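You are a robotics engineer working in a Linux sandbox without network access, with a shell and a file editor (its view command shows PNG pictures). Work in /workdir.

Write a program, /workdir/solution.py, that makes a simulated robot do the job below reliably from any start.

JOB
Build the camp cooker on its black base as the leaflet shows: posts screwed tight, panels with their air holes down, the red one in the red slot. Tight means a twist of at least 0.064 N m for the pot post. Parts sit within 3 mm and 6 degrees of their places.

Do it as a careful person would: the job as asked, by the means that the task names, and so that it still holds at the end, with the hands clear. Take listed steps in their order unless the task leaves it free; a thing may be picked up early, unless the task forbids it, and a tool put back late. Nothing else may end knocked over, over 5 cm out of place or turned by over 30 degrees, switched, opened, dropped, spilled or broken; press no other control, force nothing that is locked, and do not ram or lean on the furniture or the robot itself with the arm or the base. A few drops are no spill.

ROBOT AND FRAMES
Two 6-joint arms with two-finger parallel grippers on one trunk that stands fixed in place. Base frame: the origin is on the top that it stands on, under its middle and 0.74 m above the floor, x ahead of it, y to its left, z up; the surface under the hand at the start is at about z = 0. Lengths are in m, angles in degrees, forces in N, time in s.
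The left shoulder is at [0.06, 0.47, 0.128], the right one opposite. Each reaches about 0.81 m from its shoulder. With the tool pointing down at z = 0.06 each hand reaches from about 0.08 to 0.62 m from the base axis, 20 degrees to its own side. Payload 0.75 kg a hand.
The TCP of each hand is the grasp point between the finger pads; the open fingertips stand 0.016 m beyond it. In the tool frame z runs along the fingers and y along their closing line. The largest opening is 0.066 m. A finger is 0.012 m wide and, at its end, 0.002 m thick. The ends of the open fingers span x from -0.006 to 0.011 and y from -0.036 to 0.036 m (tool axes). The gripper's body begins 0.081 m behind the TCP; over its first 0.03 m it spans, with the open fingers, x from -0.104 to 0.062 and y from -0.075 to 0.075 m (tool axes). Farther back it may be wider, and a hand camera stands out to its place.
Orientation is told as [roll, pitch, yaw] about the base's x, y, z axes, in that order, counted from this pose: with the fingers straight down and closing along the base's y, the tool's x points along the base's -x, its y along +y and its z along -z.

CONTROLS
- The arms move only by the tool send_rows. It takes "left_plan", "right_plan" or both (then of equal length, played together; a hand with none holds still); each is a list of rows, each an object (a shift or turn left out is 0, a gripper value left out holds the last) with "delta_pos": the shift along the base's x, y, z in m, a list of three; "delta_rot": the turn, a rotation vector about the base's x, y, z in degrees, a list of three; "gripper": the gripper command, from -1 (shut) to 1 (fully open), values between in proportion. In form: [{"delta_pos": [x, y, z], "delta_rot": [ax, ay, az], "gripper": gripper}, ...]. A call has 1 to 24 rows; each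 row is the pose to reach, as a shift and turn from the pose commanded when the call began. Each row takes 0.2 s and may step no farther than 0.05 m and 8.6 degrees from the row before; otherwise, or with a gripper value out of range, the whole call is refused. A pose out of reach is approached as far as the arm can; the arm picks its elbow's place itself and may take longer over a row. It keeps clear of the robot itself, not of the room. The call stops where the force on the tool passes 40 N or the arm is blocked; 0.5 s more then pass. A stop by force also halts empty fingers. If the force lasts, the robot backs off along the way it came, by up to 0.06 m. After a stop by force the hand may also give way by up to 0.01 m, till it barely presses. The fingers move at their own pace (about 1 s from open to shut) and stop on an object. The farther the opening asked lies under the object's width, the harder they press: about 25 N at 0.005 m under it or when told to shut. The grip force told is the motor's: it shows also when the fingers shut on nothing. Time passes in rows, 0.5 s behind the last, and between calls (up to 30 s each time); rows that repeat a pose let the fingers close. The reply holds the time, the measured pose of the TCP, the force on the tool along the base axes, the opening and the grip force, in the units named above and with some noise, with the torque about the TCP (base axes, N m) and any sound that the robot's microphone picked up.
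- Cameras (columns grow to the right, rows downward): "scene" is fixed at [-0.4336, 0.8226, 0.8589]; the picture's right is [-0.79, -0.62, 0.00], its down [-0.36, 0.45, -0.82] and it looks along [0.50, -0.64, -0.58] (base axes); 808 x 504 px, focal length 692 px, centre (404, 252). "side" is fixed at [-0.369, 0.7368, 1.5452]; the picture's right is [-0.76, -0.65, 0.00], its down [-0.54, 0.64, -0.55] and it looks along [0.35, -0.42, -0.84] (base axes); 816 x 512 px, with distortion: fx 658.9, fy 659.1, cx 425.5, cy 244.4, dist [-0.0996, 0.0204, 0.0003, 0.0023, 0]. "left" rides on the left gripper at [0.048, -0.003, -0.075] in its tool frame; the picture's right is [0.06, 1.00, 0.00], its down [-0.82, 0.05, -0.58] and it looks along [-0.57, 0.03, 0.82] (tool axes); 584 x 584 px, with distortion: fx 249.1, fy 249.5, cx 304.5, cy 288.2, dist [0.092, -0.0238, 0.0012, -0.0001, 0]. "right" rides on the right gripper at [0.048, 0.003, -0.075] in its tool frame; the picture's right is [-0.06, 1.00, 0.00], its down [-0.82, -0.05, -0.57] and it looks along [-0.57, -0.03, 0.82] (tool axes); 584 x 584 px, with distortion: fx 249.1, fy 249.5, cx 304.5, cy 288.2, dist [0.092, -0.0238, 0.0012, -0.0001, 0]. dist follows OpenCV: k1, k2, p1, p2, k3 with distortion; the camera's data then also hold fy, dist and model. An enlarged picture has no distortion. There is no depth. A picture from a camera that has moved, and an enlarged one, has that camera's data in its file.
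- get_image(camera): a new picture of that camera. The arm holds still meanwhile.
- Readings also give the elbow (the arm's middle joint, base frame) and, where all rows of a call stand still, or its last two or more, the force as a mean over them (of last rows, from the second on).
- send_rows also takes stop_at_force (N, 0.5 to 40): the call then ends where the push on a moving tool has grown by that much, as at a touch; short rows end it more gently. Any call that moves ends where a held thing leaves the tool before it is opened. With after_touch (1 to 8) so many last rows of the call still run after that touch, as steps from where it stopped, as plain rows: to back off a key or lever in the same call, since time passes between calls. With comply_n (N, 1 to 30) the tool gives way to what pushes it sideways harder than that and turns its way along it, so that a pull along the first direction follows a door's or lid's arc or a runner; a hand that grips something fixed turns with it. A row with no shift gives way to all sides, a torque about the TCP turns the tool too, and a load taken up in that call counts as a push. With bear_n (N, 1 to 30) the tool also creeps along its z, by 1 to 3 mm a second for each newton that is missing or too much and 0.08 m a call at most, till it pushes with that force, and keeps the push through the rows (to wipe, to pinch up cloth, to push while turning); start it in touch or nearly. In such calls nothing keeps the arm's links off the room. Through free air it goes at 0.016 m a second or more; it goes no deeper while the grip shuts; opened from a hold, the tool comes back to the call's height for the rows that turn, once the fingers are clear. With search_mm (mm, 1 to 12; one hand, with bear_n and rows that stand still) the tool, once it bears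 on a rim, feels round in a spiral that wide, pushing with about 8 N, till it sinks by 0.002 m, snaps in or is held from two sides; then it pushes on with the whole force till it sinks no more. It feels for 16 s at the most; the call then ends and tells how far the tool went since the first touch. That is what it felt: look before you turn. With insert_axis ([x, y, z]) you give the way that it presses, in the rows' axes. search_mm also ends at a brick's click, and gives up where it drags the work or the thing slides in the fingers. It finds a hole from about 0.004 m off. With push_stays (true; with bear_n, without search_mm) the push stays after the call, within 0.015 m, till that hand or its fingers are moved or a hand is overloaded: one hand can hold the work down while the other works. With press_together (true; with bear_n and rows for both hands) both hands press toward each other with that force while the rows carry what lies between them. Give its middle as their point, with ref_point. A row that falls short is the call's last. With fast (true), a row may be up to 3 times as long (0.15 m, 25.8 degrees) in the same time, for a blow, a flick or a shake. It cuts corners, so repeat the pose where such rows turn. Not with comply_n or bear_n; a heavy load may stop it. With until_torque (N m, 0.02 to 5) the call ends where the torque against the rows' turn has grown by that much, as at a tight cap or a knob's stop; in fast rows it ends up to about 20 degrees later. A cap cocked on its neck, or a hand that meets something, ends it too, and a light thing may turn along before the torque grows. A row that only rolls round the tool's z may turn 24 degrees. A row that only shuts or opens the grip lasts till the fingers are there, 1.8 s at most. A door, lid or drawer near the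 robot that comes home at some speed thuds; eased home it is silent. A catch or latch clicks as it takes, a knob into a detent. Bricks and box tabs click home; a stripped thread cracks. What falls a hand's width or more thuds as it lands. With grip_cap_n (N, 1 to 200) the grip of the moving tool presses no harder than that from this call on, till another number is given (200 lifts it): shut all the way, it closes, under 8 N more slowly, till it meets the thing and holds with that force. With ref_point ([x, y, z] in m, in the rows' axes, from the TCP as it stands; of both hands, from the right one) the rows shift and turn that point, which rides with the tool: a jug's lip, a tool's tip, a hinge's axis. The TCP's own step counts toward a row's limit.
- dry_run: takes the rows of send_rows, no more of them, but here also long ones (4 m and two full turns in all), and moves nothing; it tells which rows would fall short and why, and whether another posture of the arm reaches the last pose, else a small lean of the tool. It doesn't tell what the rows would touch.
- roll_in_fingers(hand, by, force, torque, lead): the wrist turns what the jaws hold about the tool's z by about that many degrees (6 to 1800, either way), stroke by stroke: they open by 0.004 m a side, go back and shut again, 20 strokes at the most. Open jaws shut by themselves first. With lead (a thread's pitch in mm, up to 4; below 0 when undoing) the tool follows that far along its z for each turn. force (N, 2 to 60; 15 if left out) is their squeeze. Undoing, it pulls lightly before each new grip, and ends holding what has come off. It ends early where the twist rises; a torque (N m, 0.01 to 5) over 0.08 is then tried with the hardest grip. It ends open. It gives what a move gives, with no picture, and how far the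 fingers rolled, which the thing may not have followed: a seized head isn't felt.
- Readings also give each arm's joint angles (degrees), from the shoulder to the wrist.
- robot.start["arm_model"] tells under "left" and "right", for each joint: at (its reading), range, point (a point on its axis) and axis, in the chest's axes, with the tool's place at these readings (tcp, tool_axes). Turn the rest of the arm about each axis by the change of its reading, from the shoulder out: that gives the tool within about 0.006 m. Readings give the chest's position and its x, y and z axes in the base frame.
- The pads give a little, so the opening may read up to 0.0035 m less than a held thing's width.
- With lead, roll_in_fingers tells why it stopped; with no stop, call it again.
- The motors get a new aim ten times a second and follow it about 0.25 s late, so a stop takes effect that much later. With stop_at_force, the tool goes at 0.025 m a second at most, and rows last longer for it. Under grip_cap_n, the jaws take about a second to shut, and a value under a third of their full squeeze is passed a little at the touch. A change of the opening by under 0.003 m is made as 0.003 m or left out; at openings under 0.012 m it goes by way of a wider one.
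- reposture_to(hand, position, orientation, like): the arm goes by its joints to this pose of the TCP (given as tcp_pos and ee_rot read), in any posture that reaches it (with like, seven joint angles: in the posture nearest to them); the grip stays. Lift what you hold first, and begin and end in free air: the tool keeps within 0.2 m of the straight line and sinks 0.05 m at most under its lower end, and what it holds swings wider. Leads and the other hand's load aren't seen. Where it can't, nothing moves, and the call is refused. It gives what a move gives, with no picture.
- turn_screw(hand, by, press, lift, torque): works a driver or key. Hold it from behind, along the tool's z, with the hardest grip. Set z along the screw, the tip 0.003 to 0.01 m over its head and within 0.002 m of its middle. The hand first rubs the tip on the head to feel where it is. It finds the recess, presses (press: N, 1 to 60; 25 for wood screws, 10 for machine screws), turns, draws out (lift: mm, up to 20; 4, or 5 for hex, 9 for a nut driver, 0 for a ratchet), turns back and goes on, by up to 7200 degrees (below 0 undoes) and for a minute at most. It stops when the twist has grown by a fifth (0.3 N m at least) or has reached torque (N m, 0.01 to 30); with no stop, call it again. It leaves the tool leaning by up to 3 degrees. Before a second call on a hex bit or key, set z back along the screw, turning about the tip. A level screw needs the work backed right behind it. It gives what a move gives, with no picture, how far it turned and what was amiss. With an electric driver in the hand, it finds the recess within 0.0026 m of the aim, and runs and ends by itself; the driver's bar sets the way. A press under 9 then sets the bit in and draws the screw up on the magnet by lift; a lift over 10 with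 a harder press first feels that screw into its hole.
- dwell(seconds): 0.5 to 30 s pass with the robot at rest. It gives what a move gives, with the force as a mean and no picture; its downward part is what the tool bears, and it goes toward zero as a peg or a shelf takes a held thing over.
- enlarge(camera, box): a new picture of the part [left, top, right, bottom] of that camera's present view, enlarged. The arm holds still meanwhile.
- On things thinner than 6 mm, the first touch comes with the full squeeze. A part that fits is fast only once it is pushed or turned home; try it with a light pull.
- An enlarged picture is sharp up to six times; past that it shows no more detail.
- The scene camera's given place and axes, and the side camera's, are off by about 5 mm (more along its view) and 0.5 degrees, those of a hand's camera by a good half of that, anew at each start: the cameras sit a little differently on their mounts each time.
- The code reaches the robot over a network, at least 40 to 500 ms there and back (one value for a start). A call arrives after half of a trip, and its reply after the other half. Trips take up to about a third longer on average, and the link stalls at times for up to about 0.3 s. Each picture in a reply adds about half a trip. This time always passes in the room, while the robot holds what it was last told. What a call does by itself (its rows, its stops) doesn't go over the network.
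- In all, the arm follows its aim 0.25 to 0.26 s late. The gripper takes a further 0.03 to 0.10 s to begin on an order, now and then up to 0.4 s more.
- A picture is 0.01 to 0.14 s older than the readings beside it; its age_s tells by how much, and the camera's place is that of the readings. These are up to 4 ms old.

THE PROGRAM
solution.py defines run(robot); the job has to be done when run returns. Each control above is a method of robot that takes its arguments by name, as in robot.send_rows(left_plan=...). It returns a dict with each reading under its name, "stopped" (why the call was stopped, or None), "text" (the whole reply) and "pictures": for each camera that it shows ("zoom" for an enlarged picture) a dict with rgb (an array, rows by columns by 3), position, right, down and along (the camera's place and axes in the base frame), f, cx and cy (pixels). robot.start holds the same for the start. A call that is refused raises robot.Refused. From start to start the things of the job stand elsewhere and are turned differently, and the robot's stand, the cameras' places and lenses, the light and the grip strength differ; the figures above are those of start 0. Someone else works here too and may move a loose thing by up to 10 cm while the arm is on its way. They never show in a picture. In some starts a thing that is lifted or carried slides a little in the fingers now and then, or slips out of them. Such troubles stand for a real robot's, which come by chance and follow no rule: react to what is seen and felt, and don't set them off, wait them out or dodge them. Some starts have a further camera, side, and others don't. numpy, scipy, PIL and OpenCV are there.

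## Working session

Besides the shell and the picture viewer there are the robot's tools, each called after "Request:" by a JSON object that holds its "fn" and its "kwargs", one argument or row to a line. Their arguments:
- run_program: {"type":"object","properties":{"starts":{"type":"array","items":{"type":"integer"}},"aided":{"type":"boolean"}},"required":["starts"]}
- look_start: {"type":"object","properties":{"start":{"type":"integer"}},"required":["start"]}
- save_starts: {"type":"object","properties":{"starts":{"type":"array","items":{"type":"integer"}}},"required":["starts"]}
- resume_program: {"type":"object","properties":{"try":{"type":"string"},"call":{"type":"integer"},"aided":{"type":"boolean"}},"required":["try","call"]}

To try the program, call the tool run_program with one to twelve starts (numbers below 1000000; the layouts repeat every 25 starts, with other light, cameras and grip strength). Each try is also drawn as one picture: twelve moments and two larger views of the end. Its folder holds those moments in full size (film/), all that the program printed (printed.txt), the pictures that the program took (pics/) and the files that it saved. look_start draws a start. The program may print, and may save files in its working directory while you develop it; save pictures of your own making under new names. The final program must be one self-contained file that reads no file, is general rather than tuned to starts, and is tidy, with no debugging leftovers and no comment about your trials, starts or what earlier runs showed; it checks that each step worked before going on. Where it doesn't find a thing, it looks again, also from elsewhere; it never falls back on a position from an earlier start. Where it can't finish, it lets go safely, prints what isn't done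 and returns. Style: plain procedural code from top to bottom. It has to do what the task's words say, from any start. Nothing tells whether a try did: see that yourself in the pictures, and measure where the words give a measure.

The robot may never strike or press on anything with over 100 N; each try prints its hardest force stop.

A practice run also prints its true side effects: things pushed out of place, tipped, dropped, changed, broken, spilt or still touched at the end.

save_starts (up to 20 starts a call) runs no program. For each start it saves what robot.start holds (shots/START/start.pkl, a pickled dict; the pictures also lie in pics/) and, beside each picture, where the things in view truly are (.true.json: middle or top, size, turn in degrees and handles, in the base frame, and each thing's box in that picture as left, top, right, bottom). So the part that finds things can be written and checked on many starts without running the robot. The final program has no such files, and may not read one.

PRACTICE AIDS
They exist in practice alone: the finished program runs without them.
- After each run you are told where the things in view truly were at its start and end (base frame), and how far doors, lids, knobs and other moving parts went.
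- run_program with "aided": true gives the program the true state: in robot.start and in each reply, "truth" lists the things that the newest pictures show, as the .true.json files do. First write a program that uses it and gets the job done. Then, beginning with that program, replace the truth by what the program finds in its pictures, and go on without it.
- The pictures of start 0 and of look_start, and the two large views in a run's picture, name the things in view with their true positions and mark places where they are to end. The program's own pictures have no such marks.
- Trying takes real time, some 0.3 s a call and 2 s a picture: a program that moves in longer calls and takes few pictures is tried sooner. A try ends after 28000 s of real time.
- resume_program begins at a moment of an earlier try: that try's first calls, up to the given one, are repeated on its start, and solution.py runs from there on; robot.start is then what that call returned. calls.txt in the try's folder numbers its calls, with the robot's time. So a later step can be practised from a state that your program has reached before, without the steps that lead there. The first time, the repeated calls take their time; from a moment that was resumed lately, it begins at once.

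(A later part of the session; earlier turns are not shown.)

```bash
cd /workdir && cat src/parts.py src/50_plan.py src/55_find.py
```

```text
def lathe(name, circles, profile, cones, handle=()):
    """A round part from its marked circles (radius, z, samples), its cross-section and the cones that show an outline, in mm."""
    edges = [circle(r * MM, z * MM, count) for r, z, count in circles]
    return shape(name, edges, profile, cones, handle=handle)


def ring_shape():
    edges, tabs = [circle(0.056, 0.0038, 60), circle(0.028, 0.0038, 40)], []
    for k in range(3):
        edges.append(circle(0.0037, 0.0038, 14, spin(k * 120 * DEG)[:2, 0] * STUD_RADIUS))
        tab = [line((x, -0.01, 0.022), (x, 0.01, 0.022), 6) for x in (0.0505, 0.0531)]
        tab += [line((x, y, 0.005), (x, y, 0.021), 4) for x in (0.0505, 0.0531) for y in (-0.01, 0.01)]
        place = spin((60 + k * 120) * DEG)
        edges.append(moved(place, np.concatenate(tab)))
        tabs.append(apply(place, [(x, y, z) for x in (0.0506, 0.053) for y in (-0.0099, 0.0099) for z in (0, 0.0219)]))
    return shape("ring", edges, [(28.1, 3.7), (55.9, 3.7)], hulls=tabs)


def panel_shape(name, height):
    """A panel in its xz plane. Seen edge-on it is placed by the short edges across its corners, so these weigh much."""
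    outline = np.array([(-38, 0, 0), (-38, 0, height - 5), (-33, 0, height), (33, 0, height), (38, 0, height - 5), (38, 0, 0)]) * MM
    half = np.array([0, MM, 0])
    edges = [line(a + side * half, b + side * half, count)
             for a, b, count in zip(outline, outline[1:], (8, 2, 14, 2, 8)) for side in (1, -1)]
    edges += [line(corner - 0.6 * half, corner + 0.6 * half, 8) for corner in outline]
    core = (outline - [0, 0, height * MM / 2]) * 0.997 + [0, 0, height * MM / 2]
    return shape(name, edges, hulls=[np.r_[core - 0.9 * half, core + 0.9 * half]])


POST = lathe("post", [(7.45, 0, 19), (7.45, 11, 19), (7.27, 70, 19), (1.8, 83, 13)],
             [(0, 0), (7.35, 0), (7.35, 69.5), (7.17, 69.9), (2.9, 69.9), (2.9, 80), (1.7, 82.9), (0, 82.9)],
             [((7.45, 0), (7.45, 69.5)), ((3, 70), (3, 80))])
PAN = lathe("pan", [(33.6, 2.4, 45), (33.6, 16, 45), (32.3, 16, 44), (32.3, 2.4, 44)],
            [(0, 2.3), (33.5, 2.3), (33.5, 15.9), (32.4, 15.9), (32.4, 2.3)], [((33.6, 2.4), (33.6, 16))])
STOVE = lathe("stove", [(29.2, 5.5, 41), (29.2, 25.3, 41), (23.5, 43.8, 35), (19.1, 39, 31)],
              [(0, 0), (25, 0), (29.1, 5.5), (29.1, 25.3), (28, 31), (22, 41), (22.5, 43.5), (21.9, 43.5), (19.4, 38.9), (0, 38.9)],
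              [((29.2, 5.5), (29.2, 25.3))])
COVER = lathe("cover", [(18.5, 1.9, 30), (6, 1.9, 18), (5.35, 17, 17)],
              [(0, 0), (18.4, 0), (18.4, 1.8), (5.9, 1.8), (5.9, 16), (0, 16)], [((6, 1.9), (6, 16))])
RING = ring_shape()
TALL_PANEL = panel_shape("tall panel", 85)
RED_PANEL = panel_shape("red panel", 45)
POT = lathe("pot", [(40.9, 2, 52), (41, 70, 53), (39.74, 70, 51)],
            [(0, 1.9), (40.8, 1.9), (40.9, 69.9), (39.84, 69.9), (39.84, 1.9)], [((40.9, 2), (41, 70))],
            [(-43, 0, 59), (-55.5, 0, 59), (-62.7, 0, 56.8), (-65.8, 0, 51.5), (-65.8, 0, 28.5), (-62.7, 0, 23.2),
             (-55.5, 0, 21), (-43, 0, 21)])
LID = lathe("lid", [(42.9, 10, 100), (7.6, 13.5, 18), (8.75, 29.8, 20)],
            [(0, 0), (38, 0), (38, 8), (42.8, 8), (42.8, 9.9), (7.5, 13.4), (8.65, 29.7), (0, 29.7)], [((7.6, 13.5), (8.75, 29.8))])
# ---------------------------------------------------------------- grips


def pinch(point, heading=0.0, lean=0.0):
    """The tool's pose that has the middle of its pads on the point (millimetres, degrees)."""
    return hand_pose(np.array(point) * MM, heading * DEG, lean * DEG) @ shift(*-PAD)


def handling(thing, turns, grips, footprint, width, clear, entry, slack=4.0, leeway=2.5, squeeze=200):
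    """How a kind of part is handled; lengths are in millimetres.

    turns: in how many turns about its axis it looks the same. grips: (tool pose, cost) in its frame.
    footprint: upright bars (end, end, radius, top) that enclose it. width, clear: the opening that holds it and the one
    that passes round it. entry: how far above its seat it first meets it. slack: how far beside its seat it may be let go.
    leeway: how far beside its seat it may stay.
    """
    vars(thing).update(turns=turns, grips=grips, width=width * MM, clear=clear * MM, entry=entry * MM, slack=slack * MM,
                       leeway=leeway * MM, squeeze=squeeze, top=footprint[0][3] * MM,
                       height=max(bar[3] for bar in footprint) * MM,
                       footprint=[(np.r_[a, top] * MM, np.r_[b, top] * MM, r * MM) for a, b, r, top in footprint])


def disc(radius, top):
    return (0, 0), (0, 0), radius, top


def leaning(z, leans, offsets=(0,)):
    return [(pinch((x, 0, z), 0, lean), 0.06 * abs(lean) + 0.1 * abs(x)) for lean in leans for x in offsets]


def wall_grips(radius, z, azimuths, leans):
    return [(spin(azimuth * DEG) @ pinch((radius, 0, z), heading, lean), 0.08 * abs(lean))
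            for azimuth in azimuths for heading in (90, -90) for lean in leans]


def facing_handle(grips):
    """Makes a grip on the pot the dearer the farther it has the camera from the handle, by which the pot's turn is seen."""
    return [(grip, cost + 40 * norm((apply(grip, CAMERA) - POT.handle[1])[:2])) for grip, cost in grips]


TABS = [(*apply(spin(k * DEG), [(52, -9, 0), (52, 9, 0)])[:, :2], 1.5, 22) for k in (60, 180, 300)]
POT_BARS = [disc(41, 70), ((-41, 0), (-66, 0), 3, 62)]
handling(POST, 24, leaning(56, (0, 10, 16, 22, 30)), [disc(7.5, 70), disc(3, 83)], width=14.5, clear=36, entry=5.5)
handling(PAN, 72, wall_grips(33, 11.5, [0], (-5, 0, 5)), [disc(34, 16)], width=1.3, clear=18, entry=4.5, slack=2.2)
handling(STOVE, 24, leaning(23, (-18, -12, 0, 12, 18)), [disc(29.5, 44)], width=58, clear=66, entry=14, slack=1.4,
         leeway=1.5, squeeze=12)
handling(COVER, 24, leaning(11, (0, 10, 20)), [disc(18.5, 2), disc(6, 17)], width=12, clear=26, entry=5, slack=1.8, leeway=2.1)
handling(RING, 3, wall_grips(51.8, 13.5, [60], (-12, 0, 12)), [disc(56, 4)] + TABS, width=2.6, clear=18, entry=13.5)
handling(TALL_PANEL, 2, leaning(77, (0, 10, 20, 30)), [((-37, 0), (37, 0), 1.2, 85)], width=2, clear=22, entry=12)
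handling(RED_PANEL, 2, leaning(40, (0, 10, 20, 30), (0, -10, -20)), [((-37, 0), (37, 0), 1.2, 45)], width=2, clear=18, entry=8)
handling(POT, 1, facing_handle(wall_grips(40.3, 58, range(-120, 121, 30), (-12, 0, 12))), POT_BARS, width=1.5, clear=20,
         entry=19, slack=1.2, leeway=1.5)
handling(LID, 24, leaning(23, (-25, 0, 15, 20, 25, 35)), [disc(43, 12), disc(9, 30)], width=17, clear=36, entry=8, slack=1.6, leeway=1.9)
POT_BY_HANDLE = SimpleNamespace(**vars(POT))
handling(POT_BY_HANDLE, 1, leaning(55, (10, 20, 30), [-60]), POT_BARS, width=5.6, clear=24, entry=0)
BASE.footprint = [(np.array([0, 0, 0.011]), np.array([0, 0, 0.011]), 0.1)] + [
    (*apply(spin(k * 60 * DEG), [(SLOT_RADIUS, -0.037, 0.022), (SLOT_RADIUS, 0.037, 0.022)]), 0.006) for k in range(6)]


def hand_points(opening):
    """Points all over the fingers, the gripper's body and its camera, in the tool's frame."""
    levels = np.array([(16.6, -1.5, 9, 2), (0, -7, 12, 8), (-20, -15, 17, 19), (-40, -23, 22, 27), (-48, -26, 30, 28),
                       (-60, -29, 33, 29)]) * MM
    points = []
    for z in np.linspace(levels[-1, 0], levels[0, 0], 14):
        low, high, thick = (np.interp(-z, -levels[:, 0], levels[:, k]) for k in (1, 2, 3))
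        points += [(x, side * (opening / 2 + y), z) for x in np.linspace(low, high, 7) for y in np.linspace(0, thick, 4)
                   for side in (1, -1)]
    camera = [CAMERA + (x, y, 0.003) for x in (-0.015, 0, 0.015) for y in (-0.018, 0, 0.018)]
    return np.r_[points, BODY, camera]


def obstacles(but=None):
    """The upright bars that enclose the known parts, the held one and this one left out."""
    placed = [(part.thing, pose_of(part)) for part in cell.parts
              if part is not but and part.pose is not None and part.carrier in (None, "base")]
    placed.append((BASE, cell.base))
    return [(apply(pose, a), apply(pose, b), r) for thing, pose in placed for a, b, r in thing.footprint]


def clearances(points, bars):
    """How near the points come to the robot's trunk and to each bar."""
    rooms = [norm(points[:, :2], axis=1).min() - TRUNK]
    for a, b, radius in bars:
        along, offsets = (b - a)[:2], points[:, :2] - a[:2]
        offsets = offsets - np.clip(offsets @ along / (along @ along + 1e-12), 0, 1)[:, None] * along
        rooms.append(np.maximum(np.hypot(*offsets.T) - radius, points[:, 2] - max(a[2], b[2])).min())
    return np.array(rooms)


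def awkwardness(arm, tool, points, bars):
    """A cost of working at this pose: a stretched or a folded arm, little room, a far-turned wrist."""
    wrist = apply(tool, [0, 0, -0.2]) + [0, 0, 0.035] - arm.shoulder
    stretch = max(0.0, norm(wrist) - 0.572) / 0.01 + max(0.0, 0.24 - norm(wrist), 0.14 - shoulder_room(arm, tool)) / 0.02
    if stretch > 3.5:
        return np.inf
    crowding = np.exp(np.minimum(-clearances(apply(tool, points), bars) / 0.004, 4)).sum()
    return stretch ** 2 + 12 * crowding + abs(wrap(bearing(-tool[:3, 0]) - bearing(wrist))) / np.pi


def best_turn(arm, thing, pose, grip, points, bars):
    """Among the turns in which the thing looks the same, the pose that suits the grip best, and its cost."""
    bars = [bar for bar in bars if norm((bar[0] - pose[:3, 3])[:2]) < 0.16 + bar[2]]
    poses = [pose @ spin(2 * np.pi * k / thing.turns) for k in range(thing.turns)]
    costs = [awkwardness(arm, option @ grip, points, bars) for option in poses]
    for k in np.argsort(costs)[:12]:
        if costs[k] < np.inf and all(posture(arm, shift(z=z) @ poses[k] @ grip) is not None for z in (0, 0.035)):
            return poses[k], costs[k]
    return pose, np.inf


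def plan_move(part, seat, arms):
    """The arm and grip that take the part from where it is to the seat (base frame), or None."""
    thing, bars, plans = part.thing, obstacles(but=part), []
    taking, leaving = hand_points(thing.clear), hand_points(min(thing.width + 0.008, WIDEST))
    for arm in arms:
        for grip, cost in thing.grips:
            start, first = best_turn(arm, thing, pose_of(part), grip, taking, bars)
            if first < np.inf:
                end, second = best_turn(arm, thing, cell.base @ seat, grip, leaving, bars)
                plans.append(SimpleNamespace(arm=arm, grip=grip, start=start, seat=inv(cell.base) @ end, cost=cost + first + second))
    return min((plan for plan in plans if plan.cost < np.inf), key=lambda plan: plan.cost, default=None)


def plan_wedge(part, seat):
    """The arm and the grip, by the fingertips and a little askew, for the top of a panel that stands in its slot."""
    bars, points, plans = obstacles(but=part), hand_points(part.thing.clear), []
    for lean, bank, x in itertools.product(range(-30, 31, 10), range(-16, 17, 8), (0, -20)):
        grip = hand_pose((x * MM, 0, part.thing.top - 0.002), 6 * DEG, lean * DEG, bank * DEG) @ shift(*-PAD)
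        for arm in cell.arms:
            pose, cost = best_turn(arm, part.thing, cell.base @ seat, grip, points, bars)
            cost += 0.06 * abs(lean) + 0.4 * abs(bank) + 0.1 * abs(x)
            plans.append(SimpleNamespace(arm=arm, grip=grip, seat=inv(cell.base) @ pose, cost=cost))
    if min(plan.cost for plan in plans) == np.inf:
        raise Trouble("no hand can reach the %s in its slot" % part.thing.name)
    return min(plans, key=lambda plan: plan.cost)


def aloft(arm, tool):
    """The pose raised till the hand and what it holds pass over everything."""
    points = [apply(part.pose, part.thing.points * [1, 1, 0]) for part in cell.parts if part.carrier == arm.hand]
    points = apply(tool, np.concatenate(points + [[(0, 0, TIP)]]))
    lowest = points[points[:, 2].argmin()]
    tops = [max(a[2], b[2]) for a, b, _ in obstacles()] if cell.base is not None else []
    rise = max(0.0, max(tops + [MAT + TALL_PANEL.height]) + 0.02 - lowest[2])
    raised = shift(z=rise) @ tool
    return raised if posture(arm, raised) is not None else within_reach(arm, raised, lowest + [0, 0, rise], elbow=22)


def carry(arm, goal):
    """Goes up, across and down to the goal."""
    here = true_tool(arm)
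    if norm(gap(here, goal)[:2]) < 0.015 and norm(gap(here, goal)[3:]) < 20 * DEG:
        return travel(arm, goal)
    stops = [stop for stop, end in ((aloft(arm, here), here), (aloft(arm, goal), goal)) if stop[2, 3] > end[2, 3] + 0.003]
    travel(arm, *stops, goal)


def park(arm):
    side = np.sign(arm.shoulder[1])
    carry(arm, hand_pose((0.30, 0.36 * side, 0.22), -side * 30 * DEG))


def take_turn(arm):
    """Gets the other arm out of this one's way."""
    for other in cell.arms:
        if other is not arm and true_tool(other)[1, 3] * np.sign(other.shoulder[1]) < 0.3:
            park(other)


# ---------------------------------------------------------------- finding the parts

BENCH = (0.08, 0.5), (-0.47, 0.52)
RACK_PITCH = 0.045


def panel_sketch(panel, bright, half):
    """A panel from afar: its top edge shines as a broad stripe."""
    edges = [line((-0.033, side * half, panel.top), (0.033, side * half, panel.top), 20, -side * bright) for side in (1, -1)]
    edges += [line((x, 0, 0.014), (x, 0, panel.top - 0.005), 10) for x in (-0.038, 0.038)]
    return shape(panel.name, edges)


SKETCHES = {"tall panel": panel_sketch(TALL_PANEL, 1, 0.003), "red panel": panel_sketch(RED_PANEL, 0, 0.002)}


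def nearest_views(views, point, count):
    """The views that have the point in their picture, the nearest first."""
    views = [view for view in views if in_picture(view, pixels(view, apply(inv(view.camera), point)), -30)]
    return sorted(views, key=lambda view: norm(view.camera[:3, 3] - point))[:count]


def scan(views, thing, centre, reach):
    """Upright poses within reach of the centre at which the views show edges like the thing's, the best first."""
    sketch, side, found = SKETCHES.get(thing.name, thing), 0.048, []
    grid = np.array([(x, y, 0) for x in np.arange(0, side, 0.004) for y in np.arange(0, side, 0.004)])
    for corner in [(x, y, MAT) for x in np.arange(*BENCH[0], side) for y in np.arange(*BENCH[1], side)]:
        middle = corner + grid.mean(0)
        near = nearest_views(views, middle, 4) if norm((middle - centre)[:2]) < reach else []
        for yaw in np.arange(0, 180, 10) * DEG if thing.turns == 2 else [0.0]:
            poses, merit = np.tile(spin(yaw), (len(grid), 1, 1)), np.zeros(len(grid))
            poses[:, :3, 3] = corner + grid
            for view in near:
                edges = own_edges(sketch, apply(spin(-yaw), view.camera[:3, 3] - middle))
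                merit += np.maximum(agreement(view, poses, edges[::len(edges) // 40 + 1], 1.6), 0) ** 2
            found += [(merit[k], poses[k]) for k in np.argsort(-merit)[:4] if merit[k] > 0]
    return [pose for _, pose in sorted(found, key=lambda entry: -entry[0])]


def likeness(views, thing, pose):
    """How well the views bear the pose out, from 0 to 1."""
    if thing.turns == 2:
        top_edge = apply(pose, line((-0.03, 0, thing.top - 0.002), (0.03, 0, thing.top - 0.002), 15)[:, :3])
        if (max(redness(view, top_edge) for view in views) > 0.4) != (thing is RED_PANEL):
            return 0.0
    shown = [(view, showing(view, thing, pose)) for view in views]
    total = sum(len(edges) * agreement(view, pose[None], edges, 0.8)[0] for view, edges in shown if len(edges))
    return total / (sum(len(edges) for _, edges in shown) + 15)


def examine(views, thing, pose, racked=False):
    """Works a rough pose out fully. Gives its likeness, which counts more for a panel in line with the others, and the pose."""
    views, pivot = nearest_views(views, pose[:3, 3], 3), shift(z=thing.top)
    if not views:
        return 0.0, pose
    if thing.turns == 2:
        span = spread(2, 11, 3, 7, 1, 1.5) if racked else spread(18, 5, 3, 7, 2, 7)
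    else:
        span = spread(7, 7, 9, *[7 if thing.top > 0.04 else 16] * 2, 0)
    pose = search_pose(views, thing, pose, span, 1.3, 3000, pivot)
    if thing.turns in (1, 3):
        turned = [pose @ spin(yaw) for yaw in np.arange(0, 360 / thing.turns, 3) * DEG]
        pose = max(turned, key=lambda option: likeness(views, thing, option))
    pose = fit_pose(views, thing, pose, loose_doubt(thing), (3, 2, 2), pivot=pivot).pose
    return likeness(views, thing, pose) * (1.5 if racked else 1), pose


def loose_doubt(thing):
    return spread(4, 4, 3, 4, 4, 4 if thing.turns < 6 else 0.01)


def is_free(thing, pose):
    """Whether a thing at this pose would stand clear of the base and of the parts already known."""
    a, b, radius = thing.footprint[0]
    return clearances(apply(pose, np.linspace(a, b, 5)) * [1, 1, 0], obstacles()).min() > max(radius - 0.012, 0.008)


def beside_panels():
    """Where a panel would stand in the racks next to those of the loose panels that are known."""
    loose = [part.pose for part in cell.parts if part.thing.turns == 2 and part.pose is not None and part.carrier is None]
    return [pose @ shift(y=side * RACK_PITCH) for pose in loose for side in (1, -1)]


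def find(views, thing, last=None):
    """Gives poses to the missing parts of one kind, as far as the views show them; with a last pose, only round that."""
    missing = [part for part in cell.parts if part.thing is thing and part.pose is None]
    if not missing:
        return
    rough, examined = scan(views, thing, *((np.zeros(3), 1.0) if last is None else (last[:3, 3], 0.17))), {}
    for part in missing:
        chosen = []
        for pose in rough:
            if len(chosen) < 6 and all(norm((pose - other)[:2, 3]) > 0.025 for other in chosen) and is_free(thing, pose):
                chosen.append(pose)
        likely = ([] if last is None else [last]) + (beside_panels() if thing.turns == 2 else [])
        for k, pose in enumerate(likely + chosen):
            if pose.tobytes() not in examined and is_free(thing, pose):
                examined[pose.tobytes()] = examine(views, thing, pose, thing.turns == 2 and k < len(likely))
        merit, pose = max((entry for entry in examined.values() if is_free(thing, entry[1])),
                          key=lambda entry: entry[0], default=(0, None))
        if merit < {"post": 0.3, "tall panel": 0.3, "red panel": 0.18}.get(thing.name, 0.38):
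            return
        if thing.turns == 2:
            top = apply(pose, [0, 0, thing.top])
            pose = shift(top[0], top[1], MAT) @ spin(bearing(pose[:3, 0]))
        part.pose, part.carrier = pose, None


def look_down(arm, spot, swing=0.0):
    """A wide picture of the mat round the spot."""
    target = np.r_[spot[:2], MAT]
    carry(arm, within_reach(arm, viewpoint(target, bearing(target - arm.shoulder) + swing, 0.32, -10 * DEG), target))
    return look(arm)


def survey(arm, swing=0.0):
    """Pictures of this arm's half of the mat."""
    side = np.sign(arm.shoulder[1])
    take_turn(arm)
    set_opening(arm, WIDEST)
    return [look_down(arm, (x, y * side), swing) for x, y in ((0.2, 0.08), (0.36, 0.15), (0.36, 0.34), (0.19, 0.34))]


def look_for(part, last=None):
    """Looks for a part round the place where it was last, then all over the mat from new sides."""
    part.pose, part.carrier = None, None
    if last is not None:
        spot = last[:3, 3]
        arm = min(cell.arms, key=lambda arm: norm(arm.shoulder - spot))
        take_turn(arm)
        set_opening(arm, WIDEST)
        find([look_down(arm, spot, swing * DEG) for swing in (-40, 0, 40)], part.thing, last)
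    for swing in (25, -25):
        if part.pose is None:
            find([view for arm in cell.arms for view in survey(arm, swing * DEG)], part.thing)
    if part.pose is None:
        raise Trouble("the %s was not found" % part.thing.name)
```

```bash
cd /workdir && cat src/60_move.py src/70_job.py
```

```text
# ---------------------------------------------------------------- taking and putting


def sight_base(arm):
    """Notes where the base is now; it slides a little when it is worked on."""
    view = look(arm, base_outline(), margin=4)
    for span, tries, share, count in ((spread(4, 4, 0.5, 0, 0, 3), 800, 0.55, 25), (spread(40, 40, 0.5, 0, 0, 15), 15000, 0.75, 60)):
        guess = search_pose([view], BASE, cell.base, span, 2, tries)
        fit = fit_pose([view], BASE, guess, spread(2, 2, 1, 0.3, 0.3, 1), reaches=(5, 3, 2, 2))
        if fit.share > share and fit.count > count:
            cell.base = shift(*fit.pose[:3, 3]) @ spin(bearing(fit.pose[:3, 0]))
            return


def sight_standing(arm, thing, pose, off, views, least=0.55):
    """Adds a close view of a part that should stand within so many millimetres of the pose. Gives its pose, or None."""
    views.append(look(arm, apply(pose, thing.points), margin=25))
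    pivot, doubt, prior = shift(z=thing.top), loose_doubt(thing), None
    if thing.turns != 2:
        yaw = {1: 18 + off, 3: 4 + 2 * off}.get(thing.turns, 0)
        span = spread(off + 4, off + 4, 3 * len(views), 2 + off / 2, 2 + off / 2, yaw)
    elif len(views) > 1:
        span = spread(off + 3, off + 8, 7, 8, 10, 2 + off)
    else:
        pivot, span = shift(z=0.005), spread(3 + 1.5 * off, 1.5 * off, 0, 8, 0, 1 + off)
        doubt, prior = span + spread(0.3, 0.15), pose
    fits = []
    while len(fits) < 3 and all(fit.share < 0.8 for fit in fits):
        guess = search_pose(views, thing, pose, span, (2, 3, 1.5)[len(fits)], 6000, pivot)
        fits.append(fit_pose(views, thing, guess, doubt, (6, 4, 3, 2), prior, pivot))
    best = max(fits, key=lambda fit: fit.share)
    return best.pose if best.share > (least if prior is None else max(least, 0.66)) else None


def step_aside(arm, target):
    """Moves the camera to see the target from another side."""
    ahead, now = bearing(target - arm.shoulder), bearing(-true_tool(arm)[:3, 0])
    heading = ahead - np.copysign(60 * DEG, wrap(now - ahead))
    carry(arm, aloft(arm, within_reach(arm, viewpoint(target, heading, 0.16, 10 * DEG), target)))


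def check_grip(arm, thing):
    if cell.reading[arm.hand + "_finger_force"] < 3:
        take_reading(cell.robot.dwell(seconds=1.5))
    if not max(0.4 * MM, thing.width - 0.005) < arm.opening < thing.width + 0.003:
        raise Lost("the %s is not in the fingers" % thing.name)


def sight_held(arm, part):
    """Notes how the part sits in the fingers, where it may have slid. Tells whether it showed."""
    thing = part.thing
    check_grip(arm, thing)
    view = look(arm, apply(pose_of(part), thing.points))
    pose, pivot = view.tool @ part.pose, inv(part.pose) @ shift(*PAD)
    play = spread(1, 0.4, 1, 0.3, 2, 0.5) if thing.turns == 2 else spread(1.5, 1, 1.5, 3, 3, 2)
    best = fit_pose([view], thing, pose, play, (5, 4, 3, 2), pivot=pivot)
    margin, good = (0.025, 0.96) if thing.turns == 2 else (0.08, 0.85)
    for k, scales in enumerate(([3, 2, 3, 1, 2, 1], [5, 2, 9, 2, 8, 2], [9, 2, 16, 4, 10, 2])):
        if best.share < good - 0.05 * k:
            guess = search_pose([view], thing, pose, play * scales, 1.5, 5000 * 2 ** k, pivot)
            fit = fit_pose([view], thing, guess, play * scales, (4, 3, 2), pose, pivot)
            best = fit if fit.share > max(0.65 + 0.05 * k, best.share + margin) else best
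    if best.share > 0.5:
        part.pose = inv(view.tool) @ best.pose
    return best.share > 0.5


def clear_of(thing, grip):
    """How far above the grip the fingertips are clear of the part."""
    return max(0.03, thing.height + 0.014 - apply(grip, [0, 0, TIP])[2])


def hover(plan, thing, pose):
    """Brings the open hand over a part at this pose."""
    take_turn(plan.arm)
    set_opening(plan.arm, thing.clear)
    carry(plan.arm, shift(z=clear_of(thing, plan.grip)) @ pose @ plan.grip)


def grasp(plan, part):
    """Sights the part from close by, gets the fingers round it and shuts them. A leaning panel is met half way."""
    arm, thing, pose = plan.arm, part.thing, plan.start
    lift = shift(z=clear_of(thing, plan.grip))
    hover(plan, thing, pose)
    for _ in range(3):
        pose = sight_standing(arm, thing, pose, 4, [])
        if pose is None:
            raise Lost("the %s is not where it was" % thing.name)
        part.pose, part.carrier = pose, None
        if thing.turns == 2:
            pose = righted(pose @ shift(z=0.55 * thing.top)) @ shift(z=-0.55 * thing.top)
        goal = pose @ plan.grip
        if norm(gap(true_tool(arm), goal)[:2]) < 0.005:
            break
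        carry(arm, lift @ goal)
    creep(arm, goal, learn=0.5)
    settle(arm, goal)
    if norm(apply(inv(true_tool(arm)) @ goal, PAD) - PAD) > 0.005:
        creep(arm, lift @ goal)
        raise Trouble("the fingers did not get round the %s" % thing.name)
    set_opening(arm, 0, grip_cap_n=thing.squeeze)
    part.plan, plan.start, plan.gripped = plan, part.pose, true_tool(arm)
    x, _, z = apply(inv(plan.gripped) @ goal, PAD) - PAD
    part.pose, part.carrier = shift(x, 0, z) @ inv(plan.grip), arm.hand
    check_grip(arm, thing)


def take(plan, part):
    """Grips the part and lifts it clear."""
    grasp(plan, part)
    creep(plan.arm, shift(z=0.03) @ plan.gripped, pace=0.008)
    sight_held(plan.arm, part)


def off_seat(thing, pose, seat):
    """How far beside and above its seat a part is: a panel by its foot, a round part by its rim."""
    mark = [0, 0, 0.005 if thing.turns == 2 else thing.top]
    offset = apply(pose, mark) - apply(seat, mark)
    return norm(offset[:2]), offset[2]


def put(plan, part):
    """Sets the held part into its seat. Where it lands on a rim it is lifted and tried again, a little to one side."""
    arm, thing = plan.arm, part.thing

    def goal(z, aside=(0, 0)):
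        return shift(*aside, z) @ cell.base @ plan.seat @ inv(part.pose)
    height, blocked = thing.entry + 0.005, 0
    carry(arm, goal(thing.entry + 0.016))
    for attempt in range(16):
        sight_base(arm)
        if not (sight_held(arm, part) or sight_held(arm, part)):
            raise Trouble("the %s does not show in the fingers" % thing.name)
        aside = 0.0007 * max(0, blocked - 1) ** 0.5 * spin(2.4 * blocked)[:2, 0]
        creep(arm, goal(height, aside), learn=0.6)
        settle(arm, goal(height, aside), part.pose[:3, 3], 1.3 * MM, 2)
        if thing.entry > 0.01 and height > thing.entry:
            creep(arm, goal(thing.entry - 0.007, aside), learn=0)
        if off_seat(thing, pose_of(part), cell.base @ plan.seat)[1] < thing.entry - 0.002 or thing.entry < 0.01:
            creep(arm, goal(-0.002, aside), learn=0)
            short = off_seat(thing, pose_of(part), cell.base @ plan.seat)[1]
            if 1.2 * MM < short < 0.5 * thing.entry:
                creep(arm, goal(-0.002 - short, aside), learn=0)
        sight_held(arm, part)
        beside, above = off_seat(thing, pose_of(part), cell.base @ plan.seat)
        if above > max(0.0034, 0.3 * thing.entry):
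            blocked, height = blocked + 1, thing.entry + 0.005
        elif beside > thing.slack + 0.1 * MM * attempt:
            height = 0.005
        else:
            return
        creep(arm, goal(height + 0.003, aside), learn=0.6)
    raise Trouble("the %s did not go into its seat" % thing.name)


def release(plan, part):
    """Takes the push off, opens the fingers and draws them away."""
    arm, thing = plan.arm, part.thing
    creep(arm, shift(z=0.001) @ true_tool(arm), learn=0)
    here = true_tool(arm)
    part.pose, part.carrier = inv(cell.base) @ pose_of(part), "base"
    set_opening(arm, min(WIDEST, thing.width + 0.012))
    creep(arm, shift(z=clear_of(thing, plan.grip)) @ here, pace=0.008)


def slide(plan, part):
    """Slides a part back into its seat without lifting it."""
    grasp(plan, part)
    goal = cell.base @ plan.seat @ inv(part.pose)
    creep(plan.arm, goal, learn=0.5)
    settle(plan.arm, goal, part.pose[:3, 3], 0.8 * MM)
    release(plan, part)


def sits_well(part, seat):
    """Whether the part is in its seat; a panel may still lean there."""
    thing = part.thing
    beside, above = off_seat(thing, part.pose, seat)
    turned = abs(wrap(bearing(part.pose[:3, 0]) - bearing(seat[:3, 0]), 2 * np.pi / thing.turns)) * (thing.turns < 6)
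    upright = tilt_of(part.pose) < (8 if thing.turns == 2 else 5) * DEG
    return beside < min(thing.leeway + 0.2 * MM * part.tries, 2.7 * MM) and abs(above) < 2.3 * MM and turned < 3.5 * DEG and upright


def is_seated(arm, part, seat):
    """Sights the part on the base and tells whether it sits as it should; in doubt it looks from a second side too."""
    thing, views, top = part.thing, [], shift(z=part.thing.top)
    expected = seat if thing.turns == 2 else righted(inv(cell.base) @ pose_of(part) @ top) @ inv(top)
    for off in (0, 6):
        if views:
            step_aside(arm, apply(cell.base @ expected, [0, 0, thing.top]))
        sight_base(arm)
        pose = sight_standing(arm, thing, cell.base @ expected, off, views)
        if pose is not None:
            part.pose, part.carrier = inv(cell.base) @ pose, "base"
            if sits_well(part, seat):
                return True
    if pose is None:
        raise Lost("the %s does not show in its seat" % thing.name)
    return False


def stands_firm(part, seat, within):
    """Whether a panel is upright in its slot; a tall one only stays so if it also sits there corner to corner."""
    lean = apply(inv(seat) @ part.pose, [0, 0, part.thing.top])[1]
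    askew = abs(wrap(bearing(part.pose[:3, 0]) - bearing(seat[:3, 0]), np.pi))
    return abs(lean) < within and (askew > 0.3 * DEG or part.thing is RED_PANEL)


def wedge(part, seat):
    """Stands a panel upright: it is loose in its slot, so its top is pinched a little askew and let go till it stays."""
    thing = part.thing
    plan = plan_wedge(part, seat)
    arm, top = plan.arm, [0, 0, thing.top]
    take_turn(arm)
    set_opening(arm, thing.clear)
    astride = shift(*(apply(part.pose, top) - apply(seat, top)) / 2) @ plan.seat @ plan.grip
    carry(arm, shift(z=0.025) @ cell.base @ astride)
    sight_base(arm)
    creep(arm, cell.base @ astride, learn=0.5)
    against = np.zeros(3)
    for attempt in range(14):
        settle(arm, cell.base @ shift(*against) @ plan.seat @ plan.grip, PAD, 0.9 * MM, 4)
        set_opening(arm, 0, grip_cap_n=thing.squeeze)
        set_opening(arm, thing.clear)
        sight_base(arm)
        pose = sight_standing(arm, thing, cell.base @ seat, 0, [])
        if pose is None:
            break
        part.pose = inv(cell.base) @ pose
        if stands_firm(part, seat, min(1.4 + 0.2 * attempt, 2.8) * MM):
            break
        against = np.clip(against + 0.5 * MM * unit(apply(seat, top) - apply(part.pose, top)) * [1, 1, 0], -3 * MM, 3 * MM)
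    creep(arm, shift(z=0.03) @ true_tool(arm), pace=0.008)
    return arm


def stand_panel(part, seat):
    """Sees to it that a panel in its slot stands upright. Tells whether it does."""
    for _ in range(3):
        if not stands_firm(part, seat, 2.8 * MM) and not is_seated(wedge(part, seat), part, seat):
            return False
    return stands_firm(part, seat, 2.8 * MM)


# ---------------------------------------------------------------- screwing

STROKE = 310 * DEG


def screwing_grip(arm, part, roll):
    """The hand upright on the post, its wrist rolled so far clockwise from the middle."""
    spot = np.r_[apply(cell.base, part.seat[:3, 3])[:2], cell.base[2, 3] + PLATE + 0.058]
    joints = posture(arm, hand_pose(spot, bearing(spot - arm.shoulder)) @ shift(*-PAD), elbow=16)
    if joints is None:
        raise Trouble("the %s hand cannot reach the post" % arm.hand)
    return hand_pose(spot, bearing(spot - arm.shoulder)) @ spin(roll - joints[5] * arm.clockwise) @ shift(*-PAD)


def roll_to(arm, part, roll, step=22 * DEG, **options):
    """Rolls the hand round the post. Tells whether it got there."""
    first, path = arm.joints[5] * arm.clockwise, [arm.joints]
    for angle in np.linspace(first, roll, int(abs(roll - first) / step) + 2)[1:]:
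        path.append(solve_joints(arm, screwing_grip(arm, part, angle), path[-1]))
    return send_path(arm, path[1:], 0.5 * ("until_torque" not in options), fast=step > 8 * DEG, **options)


def grip_post(arm, part, roll):
    """Opens, rolls back and takes the post anew in the middle of the pads."""
    set_opening(arm, 0.03)
    roll_to(arm, part, roll)
    sight_base(arm)
    settle(arm, screwing_grip(arm, part, roll), PAD, 1.5 * MM, 2)
    set_opening(arm, 0, grip_cap_n=POST.squeeze)
    check_grip(arm, POST)


def over_post(arm, part, roll):
    grip = screwing_grip(arm, part, roll)
    return within_reach(arm, shift(z=0.048) @ grip, apply(shift(z=0.048) @ grip, PAD), elbow=24)


def screw(part):
    """Screws a post that stands on its stud down, stroke by stroke, till the fingers slip on it."""
    spot = pose_of(part)[:3, 3]
    arm = min(cell.arms, key=lambda arm: norm(arm.shoulder + arm.unknowns[:3] - spot))
    take_turn(arm)
    set_opening(arm, 0.03)
    carry(arm, over_post(arm, part, 0))
    if not (is_seated(arm, part, part.seat) or sits_well(part, shift(z=-THREAD) @ part.seat)):
        raise Trouble("the post does not stand on its stud")
    carry(arm, over_post(arm, part, 0))
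    creep(arm, screwing_grip(arm, part, 0))
    tight = False
    for _ in range(12):
        grip_post(arm, part, -STROKE / 2)
        if roll_to(arm, part, STROKE / 2, until_torque=0.08):
            continue
        grip_post(arm, part, -25 * DEG)
        roll_to(arm, part, 25 * DEG, 5 * DEG, until_torque=0.25)
        tight = cell.reading[arm.hand + "_moment"][2] > 0.09 and arm.opening > POST.width - 0.0015
        if tight:
            break
    set_opening(arm, 0.03)
    creep(arm, over_post(arm, part, arm.joints[5] * arm.clockwise), pace=0.008)
    part.pose = shift(z=-THREAD) @ part.seat
    if not (tight and is_seated(arm, part, shift(z=-THREAD) @ part.seat)):
        raise Trouble("the post did not get tight")


# ---------------------------------------------------------------- the job

THREAD = 0.004
KIT = [RING, POT, LID, STOVE, PAN, COVER] + [POST] * 3 + [TALL_PANEL] * 5 + [RED_PANEL]
HOSTS = {"stove": "pan", "cover": "stove", "lid": "pot"}


def stud(angle):
    return spin(angle * DEG) @ shift(STUD_RADIUS, 0, PLATE + THREAD)


def slot(angle):
    return spin(angle * DEG) @ shift(SLOT_RADIUS, 0, PLATE) @ spin(90 * DEG)


def start_up(robot):
    cell.robot, cell.base, cell.anchored, cell.views = robot, None, False, []
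    cell.parts = [SimpleNamespace(thing=thing, pose=None, carrier=None, seat=None, plan=None, tries=0) for thing in KIT]
    cell.left, cell.right = cell.arms = [new_arm(robot.start, hand) for hand in ("left", "right")]
    take_reading(robot.start)
    for arm in cell.arms:
        arm.lens = make_view(arm, robot.start["pictures"][arm.hand])


def prepare(hand):
    """Calibrates an arm on the base and has it look its half of the mat over."""
    arm = getattr(cell, hand)
    take_turn(arm)
    calibrate_arm(arm)
    cell.views += survey(arm)


def find_parts():
    for thing in {thing.name: thing for thing in KIT}.values():
        find(cell.views, thing)


def relay_plan(part, seat):
    """Where no one arm can do the move: the best first leg to an empty slot, from which the other arm can go on."""
    before, options = (part.pose, part.carrier), []
    for stopover in [slot(angle) for angle in range(0, 360, 60)] if part.thing.turns == 2 else []:
        if all(other.seat is None or norm((other.seat - stopover)[:3, 3]) > 0.01 for other in cell.parts):
            first = plan_move(part, stopover, cell.arms)
            part.pose, part.carrier = stopover, "base"
            second = first and plan_move(part, seat, cell.arms)
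            part.pose, part.carrier = before
            options += [(first.cost + second.cost, first)] if second else []
    if not options:
        raise Trouble("no hand can bring the %s to its seat" % part.thing.name)
    return min(options, key=lambda option: option[0])[1]


def let_go(arm):
    """Frees a hand after a mishap; what is still in its fingers is first stood back where it was taken."""
    for part in cell.parts:
        if part.carrier == arm.hand and arm.opening > 0.4 * MM:
            if norm(gap(true_tool(arm), part.plan.gripped)[:3]) > 0.01:
                carry(arm, shift(z=0.03) @ part.plan.gripped)
                settle(arm, shift(z=0.03) @ part.plan.gripped)
            creep(arm, part.plan.gripped, learn=0)
            part.pose, part.carrier = part.plan.start, None
        elif part.carrier == arm.hand:
            part.pose, part.carrier = pose_of(part), None
    set_opening(arm, min(WIDEST, arm.opening + 0.016))
    carry(arm, aloft(arm, true_tool(arm)))


def recover(plan, part):
    """Lets go and finds the part again, at its seat or wherever else it has got to."""
    arm, thing = plan.arm, part.thing
    let_go(arm)
    last, part.pose, part.carrier = pose_of(part), None, None
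    for place in (cell.base @ plan.seat, last):
        if part.pose is None and norm((last - place)[:2, 3]) < 0.02 and floor_under(place[:3, 3]) > MAT:
            views = []
            for _ in range(2):
                step_aside(arm, apply(place, [0, 0, thing.top]))
                sight_base(arm)
                pose = sight_standing(arm, thing, place, 8, views, 0.7)
            if pose is not None:
                part.pose, part.carrier = inv(cell.base) @ pose, "base"
    if part.pose is None:
        look_for(part, last)


def seat_part(part, seat):
    """Brings a part to its seat (base frame); on a host it follows the host's real place most of the way."""
    thing, aim = part.thing, seat
    for host in cell.parts:
        if host.thing.name == HOSTS.get(thing.name):
            aim = shift(*0.7 * apply(inv(cell.base) @ pose_of(host), [0, 0, host.thing.top])[:2]) @ seat
    if thing is RED_PANEL:
        aim = seat @ shift(z=0.008) @ frame(turn([6 * DEG, 0, 0])) @ shift(z=-0.004)
    if part.pose is None:
        look_for(part)
    for part.tries in range(9):
        direct = plan_move(part, aim, cell.arms)
        plan = direct or relay_plan(part, aim)
        try:
            take(plan, part)
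            put(plan, part)
            release(plan, part)
            is_seated(plan.arm, part, seat if direct else plan.seat)
        except Trouble as trouble:
            print(trouble)
            recover(plan, part)
        if part.carrier == "base" and sits_well(part, seat) and (thing.turns != 2 or stand_panel(part, seat)):
            part.seat = seat
            return
    raise Trouble("the %s would not stay in its seat" % thing.name)


def fit_part(thing, seat):
    """Seats the nearest loose part of this kind."""
    loose = [part for part in cell.parts if part.thing is thing and part.seat is None]
    seat_part(min(loose, key=lambda part: np.inf if part.pose is None else norm(gap(pose_of(part), cell.base)[:2])), seat)


def inspect(part):
    """Looks at a fitted part again and puts it right if it has shifted. Tells whether it needed no touch."""
    part.thing, part.tries = POT_BY_HANDLE if part.thing is POT else part.thing, 9
    thing, seat = part.thing, part.seat
    if part.pose is None:
        seat_part(part, seat)
    plan = plan_wedge(part, seat) if thing.turns == 2 else plan_move(part, seat, cell.arms)
    if plan is None:
        raise Trouble("no hand can reach the %s" % thing.name)
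    hover(plan, thing, cell.base @ plan.seat)
    seated = is_seated(plan.arm, part, seat)
    if seated and (thing.turns != 2 or stands_firm(part, seat, 2.8 * MM)):
        return True
    if thing is POT_BY_HANDLE:
        plan.start = pose_of(part)
        slide(plan, part)
    elif not (seated and stand_panel(part, seat)):
        seat_part(part, seat)
    return False


def check_work(*names):
    """Inspects the parts of these kinds in turn, till a whole round needs no touch."""
    parts, untouched = [part for name in names for part in cell.parts if part.thing.name == name], 0
    for part in parts * 8:
        untouched = untouched + 1 if inspect(part) else 0
        if untouched == len(parts):
            return
    raise Trouble("the parts do not stay in their seats")


def screw_post(angle):
    screw(next(part for part in cell.parts if part.seat is not None and np.allclose(part.seat, stud(angle))))


STEPS = [("calibrating the %s arm" % hand, prepare, hand) for hand in ("right", "left")] + [("finding the parts", find_parts)]
STEPS += [("post at %d degrees" % angle, fit_part, POST, stud(angle)) for angle in (-120, 0, 120)]
STEPS += [("tightening the post at %d degrees" % angle, screw_post, angle) for angle in (-120, 0, 120)]
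STEPS += [("pan", fit_part, PAN, shift(z=PLATE)),
          ("stove", fit_part, STOVE, shift(z=PLATE + 0.0024)),
          ("cover", fit_part, COVER, shift(z=PLATE + 0.0424)),
          ("ring", fit_part, RING, shift(z=PLATE + 0.07))]
STEPS += [("tall panel at %d degrees" % angle, fit_part, TALL_PANEL, slot(angle)) for angle in (-60, -120, 0, 60, 120)]
STEPS += [("red panel", fit_part, RED_PANEL, slot(180)),
          ("standing the panels upright", check_work, "tall panel", "red panel"),
          ("pot", fit_part, POT, shift(z=PLATE + 0.074) @ spin(90 * DEG)),
          ("lid", fit_part, LID, shift(z=PLATE + 0.1368)),
          ("the last check", check_work, "pot", "lid", "tall panel", "red panel")]


def attempt(name, action, *arguments):
    """Runs one step and tells whether it worked."""
    try:
        action(*arguments)
    except (Trouble, cell.robot.Refused) as trouble:
        print("%s: %s" % (name, trouble))
        return False
    return True


def run(robot):
    start_up(robot)
    steps, failures = list(STEPS), 0
    while steps and failures < 4:
        if attempt(*steps[0]):
            steps.pop(0)
            continue
        failures += 1
        for arm in cell.arms:
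            attempt("letting go", let_go, arm)
    for arm in cell.arms:
        attempt("drawing the hand back", park, arm)
    print("Not done: %s." % ", ".join(step[0] for step in steps) if steps else "The cooker is built.")
```

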